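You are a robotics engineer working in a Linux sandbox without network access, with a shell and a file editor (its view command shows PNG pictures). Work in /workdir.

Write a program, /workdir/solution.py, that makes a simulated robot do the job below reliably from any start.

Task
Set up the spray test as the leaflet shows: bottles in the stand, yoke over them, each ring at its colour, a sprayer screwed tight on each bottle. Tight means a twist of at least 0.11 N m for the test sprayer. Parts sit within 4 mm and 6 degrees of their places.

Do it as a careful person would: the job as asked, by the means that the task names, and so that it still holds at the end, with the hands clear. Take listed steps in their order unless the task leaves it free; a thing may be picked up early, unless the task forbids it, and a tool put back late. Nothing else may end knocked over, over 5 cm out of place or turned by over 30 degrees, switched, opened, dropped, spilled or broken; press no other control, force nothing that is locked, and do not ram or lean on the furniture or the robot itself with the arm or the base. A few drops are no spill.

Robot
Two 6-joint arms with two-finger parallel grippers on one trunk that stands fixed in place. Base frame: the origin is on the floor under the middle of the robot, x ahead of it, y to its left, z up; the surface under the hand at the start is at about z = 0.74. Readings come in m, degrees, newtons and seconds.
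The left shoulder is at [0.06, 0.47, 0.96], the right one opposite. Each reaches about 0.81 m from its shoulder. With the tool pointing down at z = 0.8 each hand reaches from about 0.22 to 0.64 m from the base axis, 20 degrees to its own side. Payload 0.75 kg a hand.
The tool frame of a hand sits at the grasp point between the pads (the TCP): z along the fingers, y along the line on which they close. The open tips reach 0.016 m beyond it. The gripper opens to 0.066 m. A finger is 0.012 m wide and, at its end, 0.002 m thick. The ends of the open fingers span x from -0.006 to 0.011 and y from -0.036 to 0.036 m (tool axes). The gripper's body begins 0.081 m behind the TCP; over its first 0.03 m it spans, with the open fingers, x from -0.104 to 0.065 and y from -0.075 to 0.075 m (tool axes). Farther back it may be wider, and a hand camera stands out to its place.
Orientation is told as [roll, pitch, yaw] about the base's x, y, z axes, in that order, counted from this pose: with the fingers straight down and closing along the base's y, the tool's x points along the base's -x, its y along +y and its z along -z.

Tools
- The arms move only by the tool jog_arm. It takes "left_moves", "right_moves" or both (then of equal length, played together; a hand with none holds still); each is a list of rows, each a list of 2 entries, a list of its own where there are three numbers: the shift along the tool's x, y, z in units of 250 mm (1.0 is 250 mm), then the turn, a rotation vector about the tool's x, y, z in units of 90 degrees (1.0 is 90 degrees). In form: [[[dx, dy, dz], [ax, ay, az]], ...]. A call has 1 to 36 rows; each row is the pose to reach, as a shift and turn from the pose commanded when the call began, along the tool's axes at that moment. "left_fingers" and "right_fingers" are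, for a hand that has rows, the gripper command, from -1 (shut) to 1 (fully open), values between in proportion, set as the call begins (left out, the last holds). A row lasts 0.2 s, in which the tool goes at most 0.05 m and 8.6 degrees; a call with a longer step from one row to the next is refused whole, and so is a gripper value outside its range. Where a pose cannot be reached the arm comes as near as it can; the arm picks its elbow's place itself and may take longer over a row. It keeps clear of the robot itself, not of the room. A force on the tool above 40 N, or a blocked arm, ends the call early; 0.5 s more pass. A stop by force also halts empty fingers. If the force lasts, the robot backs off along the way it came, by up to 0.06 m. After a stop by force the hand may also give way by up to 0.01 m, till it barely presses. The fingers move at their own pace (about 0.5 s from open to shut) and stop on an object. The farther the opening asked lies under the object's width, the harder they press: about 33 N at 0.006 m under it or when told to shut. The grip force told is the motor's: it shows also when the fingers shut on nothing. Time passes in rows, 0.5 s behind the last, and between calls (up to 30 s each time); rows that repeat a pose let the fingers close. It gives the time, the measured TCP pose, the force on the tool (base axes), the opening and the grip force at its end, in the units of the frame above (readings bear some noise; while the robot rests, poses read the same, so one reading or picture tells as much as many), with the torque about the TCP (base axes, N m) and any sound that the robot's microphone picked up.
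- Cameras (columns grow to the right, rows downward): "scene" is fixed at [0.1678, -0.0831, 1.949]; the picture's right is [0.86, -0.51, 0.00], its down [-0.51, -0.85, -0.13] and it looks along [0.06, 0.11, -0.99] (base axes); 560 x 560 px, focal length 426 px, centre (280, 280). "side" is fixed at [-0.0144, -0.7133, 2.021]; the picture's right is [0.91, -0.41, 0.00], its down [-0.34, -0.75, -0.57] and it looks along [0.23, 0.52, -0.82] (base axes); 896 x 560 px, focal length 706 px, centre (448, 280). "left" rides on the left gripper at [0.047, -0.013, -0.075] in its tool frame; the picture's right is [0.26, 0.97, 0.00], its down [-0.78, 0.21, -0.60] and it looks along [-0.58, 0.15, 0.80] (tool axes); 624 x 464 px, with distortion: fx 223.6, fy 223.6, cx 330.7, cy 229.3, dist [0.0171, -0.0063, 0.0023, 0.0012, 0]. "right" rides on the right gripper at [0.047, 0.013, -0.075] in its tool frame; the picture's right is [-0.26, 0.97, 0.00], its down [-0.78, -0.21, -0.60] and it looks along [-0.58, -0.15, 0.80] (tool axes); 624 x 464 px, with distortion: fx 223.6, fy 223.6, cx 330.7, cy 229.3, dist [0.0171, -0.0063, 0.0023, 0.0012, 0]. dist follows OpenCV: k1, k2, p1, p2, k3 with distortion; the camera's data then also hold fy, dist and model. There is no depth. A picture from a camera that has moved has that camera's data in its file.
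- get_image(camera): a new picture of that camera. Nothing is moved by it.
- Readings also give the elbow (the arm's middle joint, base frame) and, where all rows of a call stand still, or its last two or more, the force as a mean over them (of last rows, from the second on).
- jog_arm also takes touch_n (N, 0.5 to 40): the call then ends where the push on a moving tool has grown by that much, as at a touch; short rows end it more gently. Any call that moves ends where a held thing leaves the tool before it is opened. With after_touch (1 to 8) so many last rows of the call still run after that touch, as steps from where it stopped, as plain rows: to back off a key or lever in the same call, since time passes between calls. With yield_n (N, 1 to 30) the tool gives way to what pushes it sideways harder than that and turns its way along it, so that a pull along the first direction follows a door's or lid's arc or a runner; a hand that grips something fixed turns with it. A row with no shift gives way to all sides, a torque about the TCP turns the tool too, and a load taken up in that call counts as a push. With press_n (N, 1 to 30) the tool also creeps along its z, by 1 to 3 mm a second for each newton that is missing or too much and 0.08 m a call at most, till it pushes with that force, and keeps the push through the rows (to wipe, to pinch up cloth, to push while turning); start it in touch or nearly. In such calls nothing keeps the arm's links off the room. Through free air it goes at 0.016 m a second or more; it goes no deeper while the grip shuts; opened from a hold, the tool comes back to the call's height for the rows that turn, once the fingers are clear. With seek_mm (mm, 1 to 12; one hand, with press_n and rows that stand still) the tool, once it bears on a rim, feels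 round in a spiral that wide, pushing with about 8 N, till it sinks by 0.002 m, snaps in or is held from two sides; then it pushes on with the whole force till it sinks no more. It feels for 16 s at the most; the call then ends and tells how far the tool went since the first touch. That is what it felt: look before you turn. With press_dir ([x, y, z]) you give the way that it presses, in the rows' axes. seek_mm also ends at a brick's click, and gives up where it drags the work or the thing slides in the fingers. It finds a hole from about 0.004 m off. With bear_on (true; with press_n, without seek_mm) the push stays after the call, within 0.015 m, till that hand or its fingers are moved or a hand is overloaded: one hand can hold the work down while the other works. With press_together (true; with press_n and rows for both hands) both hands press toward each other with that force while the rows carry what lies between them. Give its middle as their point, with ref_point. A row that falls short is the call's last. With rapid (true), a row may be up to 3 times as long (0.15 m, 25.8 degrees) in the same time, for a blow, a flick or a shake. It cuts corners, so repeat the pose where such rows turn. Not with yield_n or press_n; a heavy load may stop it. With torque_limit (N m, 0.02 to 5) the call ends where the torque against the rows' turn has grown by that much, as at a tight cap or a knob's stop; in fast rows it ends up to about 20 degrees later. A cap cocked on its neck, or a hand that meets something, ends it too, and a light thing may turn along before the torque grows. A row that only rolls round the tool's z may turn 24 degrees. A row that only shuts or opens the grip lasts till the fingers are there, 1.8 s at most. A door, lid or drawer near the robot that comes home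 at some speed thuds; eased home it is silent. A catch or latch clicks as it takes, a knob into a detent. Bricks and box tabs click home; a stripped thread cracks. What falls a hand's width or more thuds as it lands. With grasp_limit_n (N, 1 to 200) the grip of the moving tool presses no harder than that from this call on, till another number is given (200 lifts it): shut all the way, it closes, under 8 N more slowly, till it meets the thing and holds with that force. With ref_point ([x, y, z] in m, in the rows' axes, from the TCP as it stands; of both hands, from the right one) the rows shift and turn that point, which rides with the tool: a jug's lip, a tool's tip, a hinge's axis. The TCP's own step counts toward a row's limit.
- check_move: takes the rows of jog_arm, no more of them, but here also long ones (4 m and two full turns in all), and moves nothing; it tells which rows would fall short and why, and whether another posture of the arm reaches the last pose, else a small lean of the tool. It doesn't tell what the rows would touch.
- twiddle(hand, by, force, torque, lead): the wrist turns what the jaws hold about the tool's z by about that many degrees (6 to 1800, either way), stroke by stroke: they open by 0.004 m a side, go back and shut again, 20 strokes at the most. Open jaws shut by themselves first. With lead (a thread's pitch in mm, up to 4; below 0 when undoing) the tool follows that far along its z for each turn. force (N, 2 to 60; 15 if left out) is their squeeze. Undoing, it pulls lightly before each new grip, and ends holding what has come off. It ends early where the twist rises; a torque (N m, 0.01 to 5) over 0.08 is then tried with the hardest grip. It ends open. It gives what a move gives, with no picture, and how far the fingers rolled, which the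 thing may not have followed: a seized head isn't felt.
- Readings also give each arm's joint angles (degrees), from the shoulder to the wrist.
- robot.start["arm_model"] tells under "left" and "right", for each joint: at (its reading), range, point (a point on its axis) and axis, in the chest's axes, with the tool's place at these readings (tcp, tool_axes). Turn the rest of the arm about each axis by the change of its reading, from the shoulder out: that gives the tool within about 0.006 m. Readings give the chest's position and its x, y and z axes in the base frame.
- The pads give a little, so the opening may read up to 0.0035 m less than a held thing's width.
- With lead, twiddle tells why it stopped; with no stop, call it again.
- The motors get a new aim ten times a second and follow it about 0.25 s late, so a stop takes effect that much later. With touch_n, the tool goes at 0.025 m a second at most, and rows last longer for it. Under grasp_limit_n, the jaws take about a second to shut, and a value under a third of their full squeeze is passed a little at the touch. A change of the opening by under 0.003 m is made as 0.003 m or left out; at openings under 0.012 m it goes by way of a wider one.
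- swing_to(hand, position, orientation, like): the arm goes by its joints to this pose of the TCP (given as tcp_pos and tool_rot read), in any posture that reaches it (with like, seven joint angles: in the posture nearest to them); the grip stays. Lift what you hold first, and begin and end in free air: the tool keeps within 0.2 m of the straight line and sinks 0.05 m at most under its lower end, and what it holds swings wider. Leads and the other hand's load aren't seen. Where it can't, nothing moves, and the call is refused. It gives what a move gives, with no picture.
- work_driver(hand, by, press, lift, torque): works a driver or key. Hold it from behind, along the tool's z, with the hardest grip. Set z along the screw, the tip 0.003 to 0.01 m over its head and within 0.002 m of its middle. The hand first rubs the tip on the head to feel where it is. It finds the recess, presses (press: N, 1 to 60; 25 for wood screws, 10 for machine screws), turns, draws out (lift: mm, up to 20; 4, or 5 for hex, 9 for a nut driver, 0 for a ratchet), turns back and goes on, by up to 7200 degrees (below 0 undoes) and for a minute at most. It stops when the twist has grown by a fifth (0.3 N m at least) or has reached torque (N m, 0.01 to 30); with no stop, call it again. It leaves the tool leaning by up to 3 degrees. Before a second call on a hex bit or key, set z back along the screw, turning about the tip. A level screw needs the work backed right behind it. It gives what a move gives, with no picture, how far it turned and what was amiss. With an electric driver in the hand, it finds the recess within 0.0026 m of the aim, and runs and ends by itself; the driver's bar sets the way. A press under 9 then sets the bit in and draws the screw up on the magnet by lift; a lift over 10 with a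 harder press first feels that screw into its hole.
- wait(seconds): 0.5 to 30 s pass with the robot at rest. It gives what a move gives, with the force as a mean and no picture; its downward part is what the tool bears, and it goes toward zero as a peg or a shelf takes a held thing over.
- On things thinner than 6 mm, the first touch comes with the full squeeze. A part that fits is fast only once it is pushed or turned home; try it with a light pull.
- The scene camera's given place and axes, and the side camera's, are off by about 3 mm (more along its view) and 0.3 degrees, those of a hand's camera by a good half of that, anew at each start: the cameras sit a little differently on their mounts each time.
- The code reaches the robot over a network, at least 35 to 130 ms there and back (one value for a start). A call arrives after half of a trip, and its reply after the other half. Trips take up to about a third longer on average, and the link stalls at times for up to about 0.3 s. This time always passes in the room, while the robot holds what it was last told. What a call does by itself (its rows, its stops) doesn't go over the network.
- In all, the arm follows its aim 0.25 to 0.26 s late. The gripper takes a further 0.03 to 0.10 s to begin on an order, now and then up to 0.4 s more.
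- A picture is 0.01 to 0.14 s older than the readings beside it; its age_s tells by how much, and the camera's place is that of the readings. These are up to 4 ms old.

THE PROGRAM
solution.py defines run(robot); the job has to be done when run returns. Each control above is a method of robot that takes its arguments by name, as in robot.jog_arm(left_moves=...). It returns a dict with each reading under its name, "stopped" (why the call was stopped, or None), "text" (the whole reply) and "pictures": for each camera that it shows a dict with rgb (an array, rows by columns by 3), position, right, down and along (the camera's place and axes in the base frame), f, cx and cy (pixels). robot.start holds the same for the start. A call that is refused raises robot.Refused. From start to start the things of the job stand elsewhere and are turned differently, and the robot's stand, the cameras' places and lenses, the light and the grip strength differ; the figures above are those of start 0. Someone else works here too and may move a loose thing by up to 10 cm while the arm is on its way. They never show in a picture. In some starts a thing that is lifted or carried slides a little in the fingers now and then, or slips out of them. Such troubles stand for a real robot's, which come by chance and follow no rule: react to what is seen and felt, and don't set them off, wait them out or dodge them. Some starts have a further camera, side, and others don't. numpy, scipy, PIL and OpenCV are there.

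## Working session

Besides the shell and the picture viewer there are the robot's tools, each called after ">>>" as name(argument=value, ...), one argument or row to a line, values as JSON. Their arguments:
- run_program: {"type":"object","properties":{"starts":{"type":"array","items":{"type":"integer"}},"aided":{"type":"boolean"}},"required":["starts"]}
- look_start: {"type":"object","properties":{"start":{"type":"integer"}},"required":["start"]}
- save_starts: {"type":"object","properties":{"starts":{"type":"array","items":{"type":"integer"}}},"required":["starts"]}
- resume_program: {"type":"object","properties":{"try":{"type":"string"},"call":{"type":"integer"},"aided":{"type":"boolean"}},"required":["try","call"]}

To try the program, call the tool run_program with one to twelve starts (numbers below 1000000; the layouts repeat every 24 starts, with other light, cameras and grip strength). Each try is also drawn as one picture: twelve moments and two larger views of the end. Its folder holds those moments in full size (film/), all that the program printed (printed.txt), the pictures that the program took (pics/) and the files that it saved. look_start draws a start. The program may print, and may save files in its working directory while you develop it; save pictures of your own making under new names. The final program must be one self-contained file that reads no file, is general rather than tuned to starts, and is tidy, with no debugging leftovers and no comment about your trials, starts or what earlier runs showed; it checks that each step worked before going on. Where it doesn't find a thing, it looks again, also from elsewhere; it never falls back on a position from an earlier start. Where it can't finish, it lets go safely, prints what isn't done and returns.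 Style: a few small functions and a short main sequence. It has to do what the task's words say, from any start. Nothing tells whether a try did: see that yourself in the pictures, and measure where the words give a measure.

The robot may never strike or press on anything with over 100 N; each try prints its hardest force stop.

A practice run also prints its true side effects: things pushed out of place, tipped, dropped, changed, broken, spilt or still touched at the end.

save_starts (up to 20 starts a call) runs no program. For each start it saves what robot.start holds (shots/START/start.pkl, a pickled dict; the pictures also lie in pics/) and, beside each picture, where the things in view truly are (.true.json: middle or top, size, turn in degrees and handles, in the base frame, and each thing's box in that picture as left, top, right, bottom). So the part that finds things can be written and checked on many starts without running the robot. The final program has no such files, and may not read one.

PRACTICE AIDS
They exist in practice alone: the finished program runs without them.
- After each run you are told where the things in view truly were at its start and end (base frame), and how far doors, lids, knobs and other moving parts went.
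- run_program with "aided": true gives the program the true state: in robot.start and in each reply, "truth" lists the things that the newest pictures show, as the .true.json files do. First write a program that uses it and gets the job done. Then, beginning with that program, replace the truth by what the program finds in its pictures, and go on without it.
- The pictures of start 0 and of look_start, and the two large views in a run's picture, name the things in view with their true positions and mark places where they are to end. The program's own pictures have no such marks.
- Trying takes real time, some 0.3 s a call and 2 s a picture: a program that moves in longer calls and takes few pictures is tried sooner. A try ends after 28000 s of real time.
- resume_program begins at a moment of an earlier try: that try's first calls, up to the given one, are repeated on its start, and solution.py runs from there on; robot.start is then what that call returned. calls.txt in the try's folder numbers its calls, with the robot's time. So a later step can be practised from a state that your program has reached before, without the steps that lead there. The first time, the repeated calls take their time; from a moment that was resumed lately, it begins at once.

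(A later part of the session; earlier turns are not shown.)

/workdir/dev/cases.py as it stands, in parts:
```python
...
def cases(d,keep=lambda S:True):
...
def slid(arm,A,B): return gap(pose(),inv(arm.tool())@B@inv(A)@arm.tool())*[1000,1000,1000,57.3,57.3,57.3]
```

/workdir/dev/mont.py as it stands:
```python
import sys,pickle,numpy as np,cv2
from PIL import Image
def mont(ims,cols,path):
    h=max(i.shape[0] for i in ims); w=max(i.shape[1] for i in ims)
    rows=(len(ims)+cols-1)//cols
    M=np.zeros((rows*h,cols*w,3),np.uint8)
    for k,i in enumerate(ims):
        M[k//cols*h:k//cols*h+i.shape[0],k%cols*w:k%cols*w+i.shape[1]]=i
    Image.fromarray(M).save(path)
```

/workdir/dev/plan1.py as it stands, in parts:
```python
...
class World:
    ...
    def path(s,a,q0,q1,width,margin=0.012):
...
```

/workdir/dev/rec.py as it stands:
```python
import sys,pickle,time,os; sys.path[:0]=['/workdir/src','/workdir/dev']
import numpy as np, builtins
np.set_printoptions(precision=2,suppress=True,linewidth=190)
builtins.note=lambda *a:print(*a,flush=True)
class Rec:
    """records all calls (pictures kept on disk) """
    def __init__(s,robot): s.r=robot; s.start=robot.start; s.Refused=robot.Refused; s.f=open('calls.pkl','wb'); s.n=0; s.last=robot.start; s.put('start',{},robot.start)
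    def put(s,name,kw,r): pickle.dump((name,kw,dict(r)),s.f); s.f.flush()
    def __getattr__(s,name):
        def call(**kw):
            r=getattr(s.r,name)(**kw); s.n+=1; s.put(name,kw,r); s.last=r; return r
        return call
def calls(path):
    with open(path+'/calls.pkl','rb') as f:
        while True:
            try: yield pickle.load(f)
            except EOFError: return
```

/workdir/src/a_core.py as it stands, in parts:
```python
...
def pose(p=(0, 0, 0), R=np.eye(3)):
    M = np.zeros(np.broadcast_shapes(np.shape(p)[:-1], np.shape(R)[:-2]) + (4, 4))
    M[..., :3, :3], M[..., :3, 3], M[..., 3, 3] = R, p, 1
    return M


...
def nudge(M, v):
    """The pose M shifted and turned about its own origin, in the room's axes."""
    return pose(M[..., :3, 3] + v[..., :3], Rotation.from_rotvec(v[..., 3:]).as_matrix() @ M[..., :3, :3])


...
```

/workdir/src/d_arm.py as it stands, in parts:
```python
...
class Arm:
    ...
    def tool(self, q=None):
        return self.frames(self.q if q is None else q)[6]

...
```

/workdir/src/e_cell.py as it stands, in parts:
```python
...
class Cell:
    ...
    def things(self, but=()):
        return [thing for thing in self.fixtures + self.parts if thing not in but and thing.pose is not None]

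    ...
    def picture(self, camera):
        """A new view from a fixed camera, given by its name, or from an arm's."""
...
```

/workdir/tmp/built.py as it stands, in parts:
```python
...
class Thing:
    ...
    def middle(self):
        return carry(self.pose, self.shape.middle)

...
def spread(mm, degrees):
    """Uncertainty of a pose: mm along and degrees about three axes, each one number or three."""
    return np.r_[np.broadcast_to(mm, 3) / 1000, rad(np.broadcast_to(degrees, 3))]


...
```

```bash
cd /workdir; cat > tmp/c5.py <<'E'
import sys; sys.path[:0]=['/workdir/dev']
from cases import *
np.set_printoptions(precision=1,suppress=True,linewidth=200)
for run in sys.argv[1:]:
  for S,cell,arm,part in cases(run,lambda S:S['kind']=='inspect' and S['name']=='sprayer'):
    view=cell.picture(arm); tool=arm.tool(); E=part.pose; others=cell.things([part]); res=[]
    doubt=spread((4,0.7,4),(3,10,5))
    t=Thing('',SPRAYER,E); f0=Fit(t,[view],others,doubt,tool,(8,6,4,3,2,1.5,1.5)); s0=slid(arm,E,t.pose)
    if f0.share>0.8 and f0.count>150: continue
    t0=time.time()
    for k in range(40):
        M=tool@nudge(pose(),rng.normal(size=6)*spread((3,1,3),(6,8,8))*(k>0))@inv(tool)@E; t=Thing('',SPRAYER,M)
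        f=Fit(t,[view],others,spread((4,2,4),(6,10,8)),tool,(12,8,6,4,3,2,1.5,1.5)); t.share,t.count=f.share,f.count; res.append(t)
    res.sort(key=lambda t:-t.share); b=res[0]
    print(run[-2:],S['n'],'g',S['grip'],'%.2f n%d'%(f0.share,f0.count),s0,'-> %.2f n%d'%(b.share,b.count),slid(arm,E,b.pose),'hits',sum(t.share>b.share-.04 for t in res))
E
export OMP_NUM_THREADS=1 OPENBLAS_NUM_THREADS=1
(python tmp/c5.py 027_start26 027_start42 > tmp/a.txt &  python tmp/c5.py 027_start38 027_start44 > tmp/b.txt; wait); cat tmp/a.txt tmp/b.txt | sed 's/ \+/ /g'
```

```text
26 321 g 0 0.79 n252 [-0.2 -0.7 0.9 -0. -0.5 -0.2] -> 0.80 n252 [-0.2 -0.7 0.9 0. -0.5 -0. ] hits 16
26 328 g 0 0.77 n176 [ 0.6 -0.7 0.3 0.2 -0.5 1.2] -> 0.80 n178 [ 0.9 -0.8 -0.6 0.2 0.9 2.2] hits 16
26 331 g 0 0.72 n176 [-0.1 -0.6 -0.5 -0.3 0.3 -0.6] -> 0.76 n176 [ 0.4 -1.1 -0.9 -0.2 0.5 2.1] hits 19
26 394 g 1 0.78 n148 [ 0.1 -0.3 -0.3 0.4 0.4 0.6] -> 0.80 n149 [ 0.1 -0.3 -0.3 0.9 0.4 1. ] hits 25
26 397 g 1 0.73 n130 [ 0. -0.3 0.4 0.6 -0.7 0.8] -> 0.79 n130 [-0.2 -0.4 0.7 0.5 -1. 0.6] hits 13
26 479 g 1 0.45 n202 [-1.3 -0.9 -3.3 2.3 1. -6.3] -> 0.83 n229 [-1.9 -0.2 -1.8 6.8 2.5 -7.7] hits 10
26 483 g 1 0.66 n215 [-0.6 -0.2 1. 0.8 -1.3 -0.3] -> 0.73 n228 [-0.6 0.7 1.8 15.3 -2.6 8.4] hits 7
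26 490 g 1 0.57 n151 [ 0.8 -0.1 -0.6 1.7 1.6 0.7] -> 0.68 n161 [ 0.1 1. 1.3 16.4 -1.4 9.7] hits 6
26 495 g 1 0.74 n134 [ 1. 0. -1.1 2.5 -2.8 1.3] -> 0.77 n139 [ 1. 0.3 -0.8 5.4 -3.4 3.6] hits 6
26 547 g 4 0.98 n55 [ 0.1 0.3 1.2 -1.1 -3.1 -0.7] -> 0.98 n55 [-3.1 0.7 4.1 2.8 -1. -0.3] hits 17
26 553 g 4 1.00 n55 [-0. 0.2 0.1 -1. 3.6 0.7] -> 1.00 n54 [-0. 0.3 -0.5 -1.1 3.2 0.6] hits 17
26 557 g 4 1.00 n55 [ 0. 0.2 0.8 -1. 0.5 -0. ] -> 1.00 n54 [ 0. 0.4 0.2 -0.8 -0.1 -0.1] hits 16
26 569 g 2 0.46 n223 [ 0.1 -1.1 6.8 -5.1 7.2 0.3] -> 0.84 n213 [ 5. -1.1 1.1 -1.3 1.2 -1. ] hits 12
26 573 g 2 0.55 n226 [ 0.3 -1. 1.7 -0.1 1.6 0.8] -> 0.81 n214 [ 6.1 0.1 -5. 4.3 -5.5 -1.3] hits 4
26 578 g 2 0.50 n227 [ 0.4 -0.6 1.2 0.2 1.3 0.6] -> 0.83 n214 [ 6.7 0.9 -6.1 4.2 -6.9 -2.2] hits 2
26 583 g 2 0.55 n228 [ 1. -0.4 -0.2 0.2 -0.3 0.1] -> 0.85 n214 [ 6.9 1.3 -6.8 4. -7.9 -3. ] hits 2
26 588 g 2 0.55 n228 [ 0.5 -0.6 0.6 0. 0.7 0.4] -> 0.84 n214 [ 6.4 1.5 -6.5 3.9 -7.6 -3.2] hits 5
26 595 g 2 0.54 n230 [ 1.3 -0.1 -0.3 0.1 -0.5 -0. ] -> 0.86 n213 [ 6.6 2.2 -6.7 4.1 -8.3 -3.7] hits 1
26 600 g 2 0.52 n234 [ 0.6 -0.7 1.7 -0. 2. 0.6] -> 0.83 n213 [ 5.9 2.1 -6.3 4. -7.7 -3.8] hits 5
26 606 g 2 0.51 n236 [ 0.6 -0.4 0.1 -0. 0. -0.7] -> 0.80 n214 [ 6.5 2.2 -8. 3.2 -9.8 -4.9] hits 2
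26 612 g 2 0.54 n239 [ 0.9 -1.1 3. 1.6 4.3 1.2] -> 0.85 n212 [ 6.4 2.7 -7.9 3.5 -9.5 -4.6] hits 4
26 622 g 2 0.45 n240 [ 0.1 -0.1 0.4 0.4 0.1 0.3] -> 0.84 n215 [ 6.1 3.9 -11.1 1.7 -14.3 -5.7] hits 4
26 626 g 2 0.45 n242 [ 0.5 -0.2 -0.6 0.1 -0.6 -0.2] -> 0.80 n215 [ 5.7 3.7 -10.9 1.4 -13.7 -5.9] hits 5
26 628 g 2 0.52 n232 [-0.2 -0.4 0.8 0.8 0.2 -0. ] -> 0.81 n214 [ 2.2 0.3 -3.3 9.1 9.4 5.8] hits 5
26 632 g 2 0.51 n246 [ 1. -0.1 -1.9 1.2 3.8 2.2] -> 0.84 n214 [ 2.1 0.6 -4.1 8.3 9.3 5.8] hits 7
26 650 g 1 0.79 n202 [ 0.5 -0.1 -0.7 1. 0.8 0.6] -> 0.80 n203 [ 0.4 -0.2 -0.6 0.6 0.7 0.4] hits 10
26 657 g 1 0.67 n136 [-0.6 -0.2 0.6 0.7 -1.1 0.4] -> 0.74 n131 [-1.3 -1. 1.4 -2.5 -1.9 -2.2] hits 10
26 660 g 1 0.74 n119 [ 0.6 -0.3 0. -0.1 -2.5 0.8] -> 0.77 n120 [ 0.7 -0.4 -0.1 -1. -2.3 0.1] hits 7
42 267 g 4 0.55 n11 [ 0.2 0.1 0.9 -0.4 -0.2 0.4] -> 0.58 n12 [ 0.7 -0. 1. 1.9 -5.4 19.2] hits 2
42 273 g 4 0.62 n29 [ 2.6 0.4 3.1 -0.9 8.7 -4.4] -> 0.85 n39 [ 7.1 -1.4 7.5 6.2 5. -11. ] hits 3
42 277 g 4 0.55 n31 [-1.2 -0. -0.3 0.2 0.5 -0.3] -> 0.83 n24 [-2.4 -1.3 -1.1 2. 0.1 -8.6] hits 2
42 326 g 4 0.00 n0 [-0. -0. 0. 0. -0. 0.] -> 0.71 n14 [ 1.4 0.4 2. 2.4 1.9 -10.3] hits 2
42 331 g 4 0.61 n18 [ 0.8 0.1 0.2 -0.7 -0.3 -0.8] -> 0.80 n10 [-7.9 -1.2 1.3 -6.7 -7. 4.7] hits 2
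42 335 g 4 0.68 n19 [ 0.2 0.2 -0.6 -1.6 -0.1 -0.8] -> 0.92 n12 [-4.9 0.4 -4.4 -1.5 -7.4 -2.1] hits 1
42 401 g 1 0.78 n160 [-0.4 0.1 0.4 1.3 0.2 1.2] -> 0.79 n160 [-0.4 0.1 0.4 0.9 0.2 1.1] hits 13
42 406 g 1 0.68 n146 [-0.6 -0. 0.8 0.2 0.1 1.1] -> 0.73 n146 [-0.4 -0.1 0.5 0.1 0.2 1.2] hits 16
42 456 g 2 0.74 n335 [-0.4 -0.4 4.1 0.6 4. 0.3] -> 0.75 n340 [-0.4 -0.5 4.5 0.3 4.2 0.3] hits 5
42 460 g 2 0.76 n339 [-0.7 -0.3 1.1 -0.4 0.4 0.1] -> 0.76 n340 [-0.3 -0.6 1. -0.9 -0. 0.1] hits 10
42 467 g 2 0.72 n281 [ 0.9 -0.2 -0.5 0. -1.4 0.3] -> 0.73 n283 [ 0.9 -0.3 -0.5 0. -1.4 0.4] hits 15
42 470 g 2 0.70 n282 [-0.4 -0.1 0.5 0.5 -0.1 0.1] -> 0.72 n271 [-1.4 -0.4 2.6 0.4 2.6 0.5] hits 24
42 564 g 1 0.77 n225 [2.3 0.7 0.2 3. 2.6 1.4] -> 0.81 n225 [2.1 0.9 0.3 3.6 2.6 1.4] hits 15
42 571 g 1 0.79 n179 [-0.4 0.2 -0.2 0.6 -0.6 0.6] -> 0.80 n177 [-0.5 0.3 -0.2 0.2 -0.5 0.3] hits 19
42 574 g 1 0.70 n149 [-0.6 0. -0. 0.4 -0.4 0.2] -> 0.73 n147 [-0.5 -0.2 -0.1 0. -0.6 0.3] hits 20
38 189 g 4 0.97 n61 [ 0.7 -0.5 -1.7 1.7 0.4 0.8] -> 0.98 n62 [ 0.2 -0.8 -0.5 1.3 1.4 0.9] hits 13
38 193 g 4 1.00 n65 [-0.3 0. 1.3 0.1 -3.7 -0.5] -> 1.00 n62 [3.7 0.6 5.4 5.3 2.2 2. ] hits 8
38 197 g 4 0.87 n77 [-0.5 -0.1 0.8 0.2 -2.2 -0.2] -> 1.00 n67 [ 5.3 -0.7 6.2 -1.5 -1. -0.8] hits 7
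38 312 g 1 0.44 n228 [-2.2 -0.1 -3. 3.6 2.2 -7.1] -> 0.82 n241 [-2.5 0.1 -2.3 5.9 2.8 -9.1] hits 24
38 316 g 1 0.78 n254 [ 0. 0.1 -0.7 -0.4 0.9 -0. ] -> 0.82 n251 [ 0.1 0.1 -0.7 -0.1 0.8 0.1] hits 5
38 320 g 1 0.76 n255 [ 0. -0.2 -0.4 -0.5 -0.4 -0.2] -> 0.81 n241 [ 0. -0.4 -0.7 -4.3 0.5 -2.4] hits 16
38 351 g 1 0.45 n215 [-2.9 -0.5 -1.2 2.8 -0.4 -3.8] -> 0.81 n221 [-1.7 0.5 -2.2 2.1 3.6 -7.7] hits 26
38 355 g 1 0.73 n221 [-0.2 0. -1.5 -0.8 1.6 4.6] -> 0.76 n223 [-0.2 -0.2 -1.3 -2.3 1.3 3.6] hits 24
38 362 g 1 0.69 n154 [ 0. -0. -0.1 0.6 -0.7 0.6] -> 0.73 n157 [ 0.3 -0.4 -0.5 -3. -0.6 -1.5] hits 18
38 365 g 1 0.65 n130 [-0.9 -0.2 0.9 0.4 -0.8 0.2] -> 0.75 n124 [-1.8 -0.8 1.9 -1. -2. -1.1] hits 2
38 478 g 1 0.41 n209 [-2.6 -0.3 -1. 3.1 -1.2 -4.4] -> 0.80 n220 [-2.7 1.5 0.3 7.7 0.2 -5.8] hits 10
38 482 g 1 0.52 n203 [-0.8 -0.7 -1.5 3. 0.7 3.6] -> 0.78 n199 [-1.1 1.3 -0.6 5.8 -0.7 8. ] hits 8
38 489 g 1 0.67 n132 [ 0.2 -0.2 -0.7 0.2 0.5 0.6] -> 0.67 n134 [ 0.1 -0.3 -0.7 -0.2 0.4 0.3] hits 17
38 494 g 1 0.67 n124 [ 0.5 -0.1 -0.4 0. 0.2 0.4] -> 0.67 n125 [ 0.3 -0.3 -0.1 -0.1 -0.2 0.2] hits 15
38 591 g 3 0.56 n132 [-1.8 0.7 -0.9 -3.1 8.2 -7.7] -> 0.81 n149 [-3.5 1.3 0.8 5.6 14.4 -1. ] hits 9
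38 616 g 4 0.83 n30 [ 0.8 -0.2 -1.4 -0.1 -0.2 0.6] -> 0.93 n30 [ 0.4 -0.4 -0.5 0.6 -0.1 0.1] hits 6
38 622 g 4 0.83 n30 [ 0.4 -0.1 -0.7 -0. 0.1 0.9] -> 0.87 n31 [ 0.3 -0.2 -0.4 -0.1 0.1 1. ] hits 3
38 626 g 4 0.42 n24 [-0.5 -0. -0.5 -0.6 -0.8 -0.7] -> 0.93 n15 [-1.7 1.2 -1.2 -7.3 -5. 0.8] hits 1
38 627 g 4 0.45 n11 [ 0.1 0. 0. -0. 0.1 0.1] -> 0.55 n11 [ 0.3 -0.5 1.1 1.6 4.1 4.7] hits 1
38 632 g 4 0.00 n0 [-2.1 0.2 -1. -0.5 -6.1 2. ] -> 0.00 n0 [-1.7 -1.1 -0.5 3.1 -4.2 5.5] hits 40
38 636 g 4 0.00 n0 [-2.5 -0.3 -0.9 0.6 -6.9 2.5] -> 0.00 n0 [-1.9 -4. -1.3 17.4 -7.8 -2. ] hits 40
38 639 g 4 0.00 n0 [-2.2 0. -0.9 -0.1 -6.4 2.4] -> 0.25 n16 [ 4.8 -3.4 -0.3 11.9 8.1 -9.3] hits 1
38 668 g 1 0.78 n333 [-0.3 0.6 -0.1 2.7 -2.5 -1.4] -> 0.80 n328 [-0.3 0.7 -0.1 3.3 -2.3 -1.4] hits 12
38 675 g 1 0.79 n251 [ 0.4 0.3 -0.1 0.8 0.3 -0.1] -> 0.80 n252 [ 0.4 0.4 -0.2 1. 0.4 -0.1] hits 21
38 686 g 1 0.79 n254 [ 0.4 0.1 -0.2 -0.7 0.2 -0.2] -> 0.79 n253 [ 0.4 0.2 -0.2 -0.6 0.2 -0.3] hits 14
44 104 g 1 0.57 n243 [-1.2 -0.7 1.1 3.5 -2.4 -0.4] -> 0.84 n243 [-1.7 -1. 1. 1.3 -1.1 -2.4] hits 11
44 109 g 1 0.80 n243 [ 0.4 -0.3 -0.3 0.5 0.2 0.2] -> 0.83 n242 [ 0.6 -0.4 -0.4 0. 0.2 0.3] hits 14
44 291 g 2 0.90 n124 [ 2.2 -0.2 -2.9 0.8 0.4 0.5] -> 0.91 n122 [ 0.5 -1.4 -0.5 0.6 0.1 0.2] hits 8
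44 296 g 2 0.82 n124 [ 0.6 -0.3 -0.4 -0.5 0.2 -0.2] -> 0.94 n116 [-0.6 -1.6 1.5 1.9 -0.2 1.3] hits 1
44 300 g 2 0.80 n122 [-0.3 -0.1 0.4 1.3 -0.1 0.9] -> 0.81 n121 [-3.4 -0.9 4.7 2.1 -0.7 1.2] hits 1
44 434 g 0 0.79 n230 [-0.2 -0.1 0.2 0. 2. 0.1] -> 0.83 n229 [ 0.1 -0.1 0.3 0. 1. 0.1] hits 14
44 513 g 1 0.46 n222 [-4.2 0. -0.7 3.8 -2.1 -4.4] -> 0.87 n238 [ -2.7 1.4 -1.7 0.3 2.2 -10.2] hits 17
44 518 g 1 0.73 n239 [ 1.2 0.5 -0.5 2. 0.6 1.3] -> 0.79 n236 [ 1.4 0.9 -0.6 4.8 0.4 2.8] hits 14
44 525 g 1 0.72 n152 [-0.6 0.3 0.8 2.3 -0.7 0.8] -> 0.75 n174 [-0.3 0.5 0.5 3.5 -0.6 1.5] hits 13
44 532 g 1 0.72 n140 [-1.3 0.3 -0.1 0.5 7. 2.4] -> 0.71 n142 [-1.5 0.3 0.1 0.7 6.8 2.7] hits 8
```

```bash
cd /workdir; cat > tmp/c6.py <<'E'
import sys; sys.path[:0]=['/workdir/dev']
from cases import *
np.set_printoptions(precision=1,suppress=True,linewidth=200)
for run in sys.argv[1:]:
  for S,cell,arm,part in cases(run,lambda S:S['kind']=='locate'):
    view=cell.picture(arm); E=part.pose; others=cell.things([part]); res=[]; C=pose(part.middle())
    t=Thing('',part.shape,E); f0=Fit(t,[view],others,spread(1.5,1.5),C,(3,2,1.5,1.5)); d=lambda t:np.r_[(t.middle()-part.middle())*1000,deg(gap(E,t.pose)[3:])]; s0=d(t)
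    if f0.share>0.75 and f0.count>100: continue
    for k in range(30):
        M=C@nudge(pose(),rng.normal(size=6)*spread(3,4)*(k>0))@inv(C)@E; t=Thing('',part.shape,M)
        f=Fit(t,[view],others,spread(3,4),C,(12,8,6,4,3,2,1.5,1.5)); t.share,t.count=f.share,f.count; res.append(t)
    res.sort(key=lambda t:-t.share); b=res[0]
    print(run[-2:],S['n'],S['name'][:7],'z%.0f'%(part.middle()[2]*1000),'%.2f n%d'%(f0.share,f0.count),s0,'-> %.2f n%d'%(b.share,b.count),d(b),'hits',sum(t.share>b.share-.04 for t in res))
E
export OMP_NUM_THREADS=1 OPENBLAS_NUM_THREADS=1
(python tmp/c6.py 027_start26 027_start42 > tmp/a.txt &  python tmp/c6.py 027_start38 027_start44 > tmp/b.txt; wait); cat tmp/a.txt tmp/b.txt | sed 's/ \+/ /g'
```

```text
26 246 blue ri z844 0.85 n95 [-0.5 0.6 -0.3 0.4 -0.6 -0. ] -> 0.87 n95 [-0.2 1. -0.5 1.4 -1.8 0.4] hits 10
26 267 red rin z844 0.86 n97 [ 0.2 0.7 0.1 0.3 -0.6 0. ] -> 0.89 n97 [ 0.4 0.7 0.1 0.9 -1.9 0.3] hits 6
26 270 green r z745 0.72 n139 [ 0.8 -0.1 -0.7 -0.2 -0.3 0. ] -> 0.81 n144 [ 1.2 -0.4 -2.2 -2.2 -3.7 -7.3] hits 3
26 287 green r z844 0.87 n95 [ 0.6 -0.2 0. -0.1 0.1 -0. ] -> 0.92 n84 [ 0.5 0.1 -0.8 4.3 0.3 -2.4] hits 11
26 307 yellow z844 0.95 n99 [ 0.2 -0.2 0.5 0.4 -0.5 -0.1] -> 0.96 n98 [ 0.1 -0.2 1. 1.6 -0.7 0.8] hits 18
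26 439 sprayer z758 0.44 n301 [ 1.2 -2.6 -1. -0.3 -1.2 2.6] -> 0.79 n308 [ 2.9 -4.5 -1.5 1.4 -0.6 5.2] hits 28
26 498 sprayer z841 0.65 n197 [ 0.4 0.6 0.7 0.4 -0.1 -0. ] -> 0.75 n213 [ 1.2 1. 0.9 0.6 -0.2 -11.6] hits 11
26 635 sprayer z757 0.51 n298 [ 1.2 1.1 -0.8 -1.3 -1. -4.2] -> 0.76 n297 [ 1.4 1.7 0. 1.6 0.3 -6.5] hits 18
26 663 sprayer z841 0.65 n204 [ 0.3 0.2 0.5 0.2 -0.1 -0.9] -> 0.75 n217 [ 0.2 0.6 0.6 0.6 0.6 -4.7] hits 16
42 257 red rin z844 0.92 n98 [ 0.3 1.3 -0. 0.2 -0.4 0. ] -> 0.96 n94 [ 1.3 2.2 -0.8 1.5 -1.8 5.3] hits 12
42 280 sprayer z757 0.13 n114 [-0.1 0.3 0.5 0.3 -0.1 -0.1] -> 0.50 n90 [ 6.2 -1. 5.2 -4.1 2.1 -3.4] hits 4
42 315 green r z844 0.94 n95 [-0.1 0.1 -0.3 0.5 -0.4 0. ] -> 0.97 n97 [ 0. 0.2 -0.2 0.2 -1.9 5.2] hits 15
42 320 sprayer z776 0.55 n184 [-0.6 0.1 0.1 -0.5 -0.5 0.2] -> 0.59 n213 [-3.4 3.1 1. -2.1 -0.5 -0. ] hits 11
42 338 sprayer z757 0.69 n268 [ 2.4 -0.8 0.7 -0.7 0.4 -2.6] -> 0.79 n273 [ 6.1 4.3 0.2 -1.8 -0.2 -2.3] hits 8
42 360 yellow z844 0.98 n96 [-0.7 0.3 -0.1 0.6 -0.4 0. ] -> 0.99 n69 [-0.8 0.2 -0.3 0. -0.2 -2.8] hits 16
42 409 sprayer z841 0.69 n234 [ 0.8 -0. 0.7 -0.2 -0.6 -0.1] -> 0.71 n238 [ 1. -0.3 0.8 -0.6 -1. -0.8] hits 16
42 450 sprayer z838 0.69 n350 [-0. -0.7 -0.3 0.4 -0.2 0.2] -> 0.72 n350 [-0. -0.5 -0.3 0.5 -0.4 -1. ] hits 16
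42 473 sprayer z841 0.71 n305 [ 0.1 -0.7 0.4 0.2 0.1 -0.9] -> 0.73 n300 [ 0. -0.9 0.3 -0.4 0.2 -1.9] hits 24
42 577 sprayer z841 0.65 n245 [ 0.2 0.2 0.5 0.5 0.2 -1.3] -> 0.69 n247 [ 1.3 2.1 1. 1.6 -0.3 -3.8] hits 17
42 618 sprayer z758 0.74 n350 [-0. 0.5 -0.4 0.4 1. 0.2] -> 0.77 n350 [ 0.5 -0.3 -0.5 0.1 -0.7 -0.4] hits 28
42 642 sprayer z841 0.70 n315 [-0.8 1.2 0.5 -0.7 0.8 -0. ] -> 0.82 n311 [ 0. 1.7 1.2 1. -0.1 -0.6] hits 21
38 183 sprayer z758 0.98 n92 [-0.8 0.1 0.3 0. 0.3 0.1] -> 1.00 n85 [ 0.4 -0.4 3. 2.3 8.2 0.7] hits 15
38 205 blue ri z745 0.59 n154 [-0.1 0. -0.6 0.1 -0. 0. ] -> 0.64 n144 [ 1.3 0.4 -2.9 3.9 -16.5 4.1] hits 2
38 222 blue ri z745 0.66 n154 [-1. -0.6 -1. -0.1 -0.2 -0. ] -> 0.70 n144 [ -0.3 -0.4 -1.9 3.1 -16.8 -2.1] hits 9
38 224 blue ri z744 0.61 n140 [-1.2 -0.3 0.3 -0.2 0.5 0. ] -> 0.72 n144 [-1.9 -0.6 -0.6 -3. 7.4 0. ] hits 11
38 241 blue ri z844 0.68 n93 [ 0.4 0.3 0.8 -0.1 -0.1 0. ] -> 0.75 n96 [ 0.5 0.2 1.6 -2.5 -3.1 -6.5] hits 9
38 244 red rin z745 0.68 n153 [-0.5 0. -1.3 0. 0.4 0. ] -> 0.75 n152 [-1.2 0.1 -3. 1. 2.6 4.2] hits 12
38 282 green r z844 0.88 n100 [ 0.2 0.4 0.2 0.4 -0.4 -0.1] -> 0.92 n98 [ 0.4 0.6 -0.6 -0. -0.7 -1.6] hits 8
38 302 yellow z844 0.91 n99 [-0.1 -0.6 -0.1 0.5 -0.5 0. ] -> 0.95 n100 [-0.2 -0.8 0.9 2.1 -2.2 2.1] hits 8
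38 368 sprayer z841 0.68 n219 [ 0.8 -0.5 0.6 -0.2 0.8 0.4] -> 0.72 n222 [ 1. -1.1 0.5 -0.8 0.6 1. ] hits 16
38 432 sprayer z841 0.75 n318 [-1.3 1. 0.8 0.2 0.8 -0.2] -> 0.80 n301 [-0.6 0.5 1. -0.2 -0.3 -1.7] hits 24
38 497 sprayer z841 0.64 n209 [ 0.7 0.2 0.7 0.4 -0.8 0.3] -> 0.67 n205 [ 1.8 0.1 0.9 0.3 -2.3 0.7] hits 18
38 540 sprayer z773 0.73 n250 [ 0.3 -0. -0.6 0.6 0.8 -0.3] -> 0.82 n252 [ 0.6 -0. -2.4 -0.5 1.7 -0.3] hits 16
38 562 sprayer z770 0.78 n81 [-0.2 0.4 -0.2 -0.1 0.1 0.2] -> 0.95 n83 [ 0.7 2.9 -3. -6.5 2. 0.7] hits 2
38 585 sprayer z777 0.74 n245 [-0.2 0.4 -0.8 1.1 0.4 0.2] -> 0.75 n244 [-0.1 0.3 -1.1 1.3 0.5 0.2] hits 15
38 610 sprayer z819 0.72 n177 [-0.1 0.2 0.5 0.2 -0.1 -0.7] -> 0.70 n175 [-0.1 0.5 1.8 0.2 -0. -1.1] hits 11
38 689 sprayer z841 0.70 n305 [ 1.1 0.4 1.2 0.6 -0.6 -0.4] -> 0.74 n303 [ 1.2 0.7 1.2 0.7 -0.7 -0.2] hits 10
44 116 sprayer z757 0.75 n343 [ 1.1 -1.6 -0.1 -1.3 -0.1 -0.1] -> 0.77 n341 [ 1.3 -2. 0.5 -1.6 -0. -0.2] hits 25
44 220 blue ri z844 0.88 n97 [-0.2 0.9 -0.4 0.4 -0.5 -0. ] -> 0.91 n96 [ 0.1 1.1 -1.2 -0.9 0.7 -0.6] hits 13
44 241 red rin z844 0.91 n96 [ 0.2 0.2 -0.3 0. -0.6 0. ] -> 0.92 n98 [ 0.5 0.3 -0.3 0.6 -2.7 2.1] hits 14
44 261 green r z844 0.96 n98 [-0.3 0.4 0. 0.4 -0.5 0. ] -> 0.99 n99 [-0.1 0.4 0.1 0.3 -2.1 -4.5] hits 13
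44 281 yellow z844 0.94 n98 [ 1.1 -0.3 0.2 0.3 -0.1 -0. ] -> 0.96 n97 [ 1.2 -0.2 -0.5 2. -2. 5.5] hits 10
44 303 sprayer z757 0.51 n312 [ 3.4 -0.1 0.2 0.4 0.4 1.5] -> 0.89 n311 [5.5 1. 1.2 1.9 1. 1.1] hits 26
44 492 sprayer z757 0.04 n295 [-0.3 -0.4 -0.1 0. -0. 0.6] -> 0.11 n291 [ -1.8 -10.7 1.8 -6.5 -3.3 -3.7] hits 25
44 535 sprayer z841 0.55 n212 [ 0.4 -0.9 0.4 -0.1 -0.1 0.3] -> 0.76 n243 [ 3.3 -1. 0.6 0.3 -0.6 -21.8] hits 1
```

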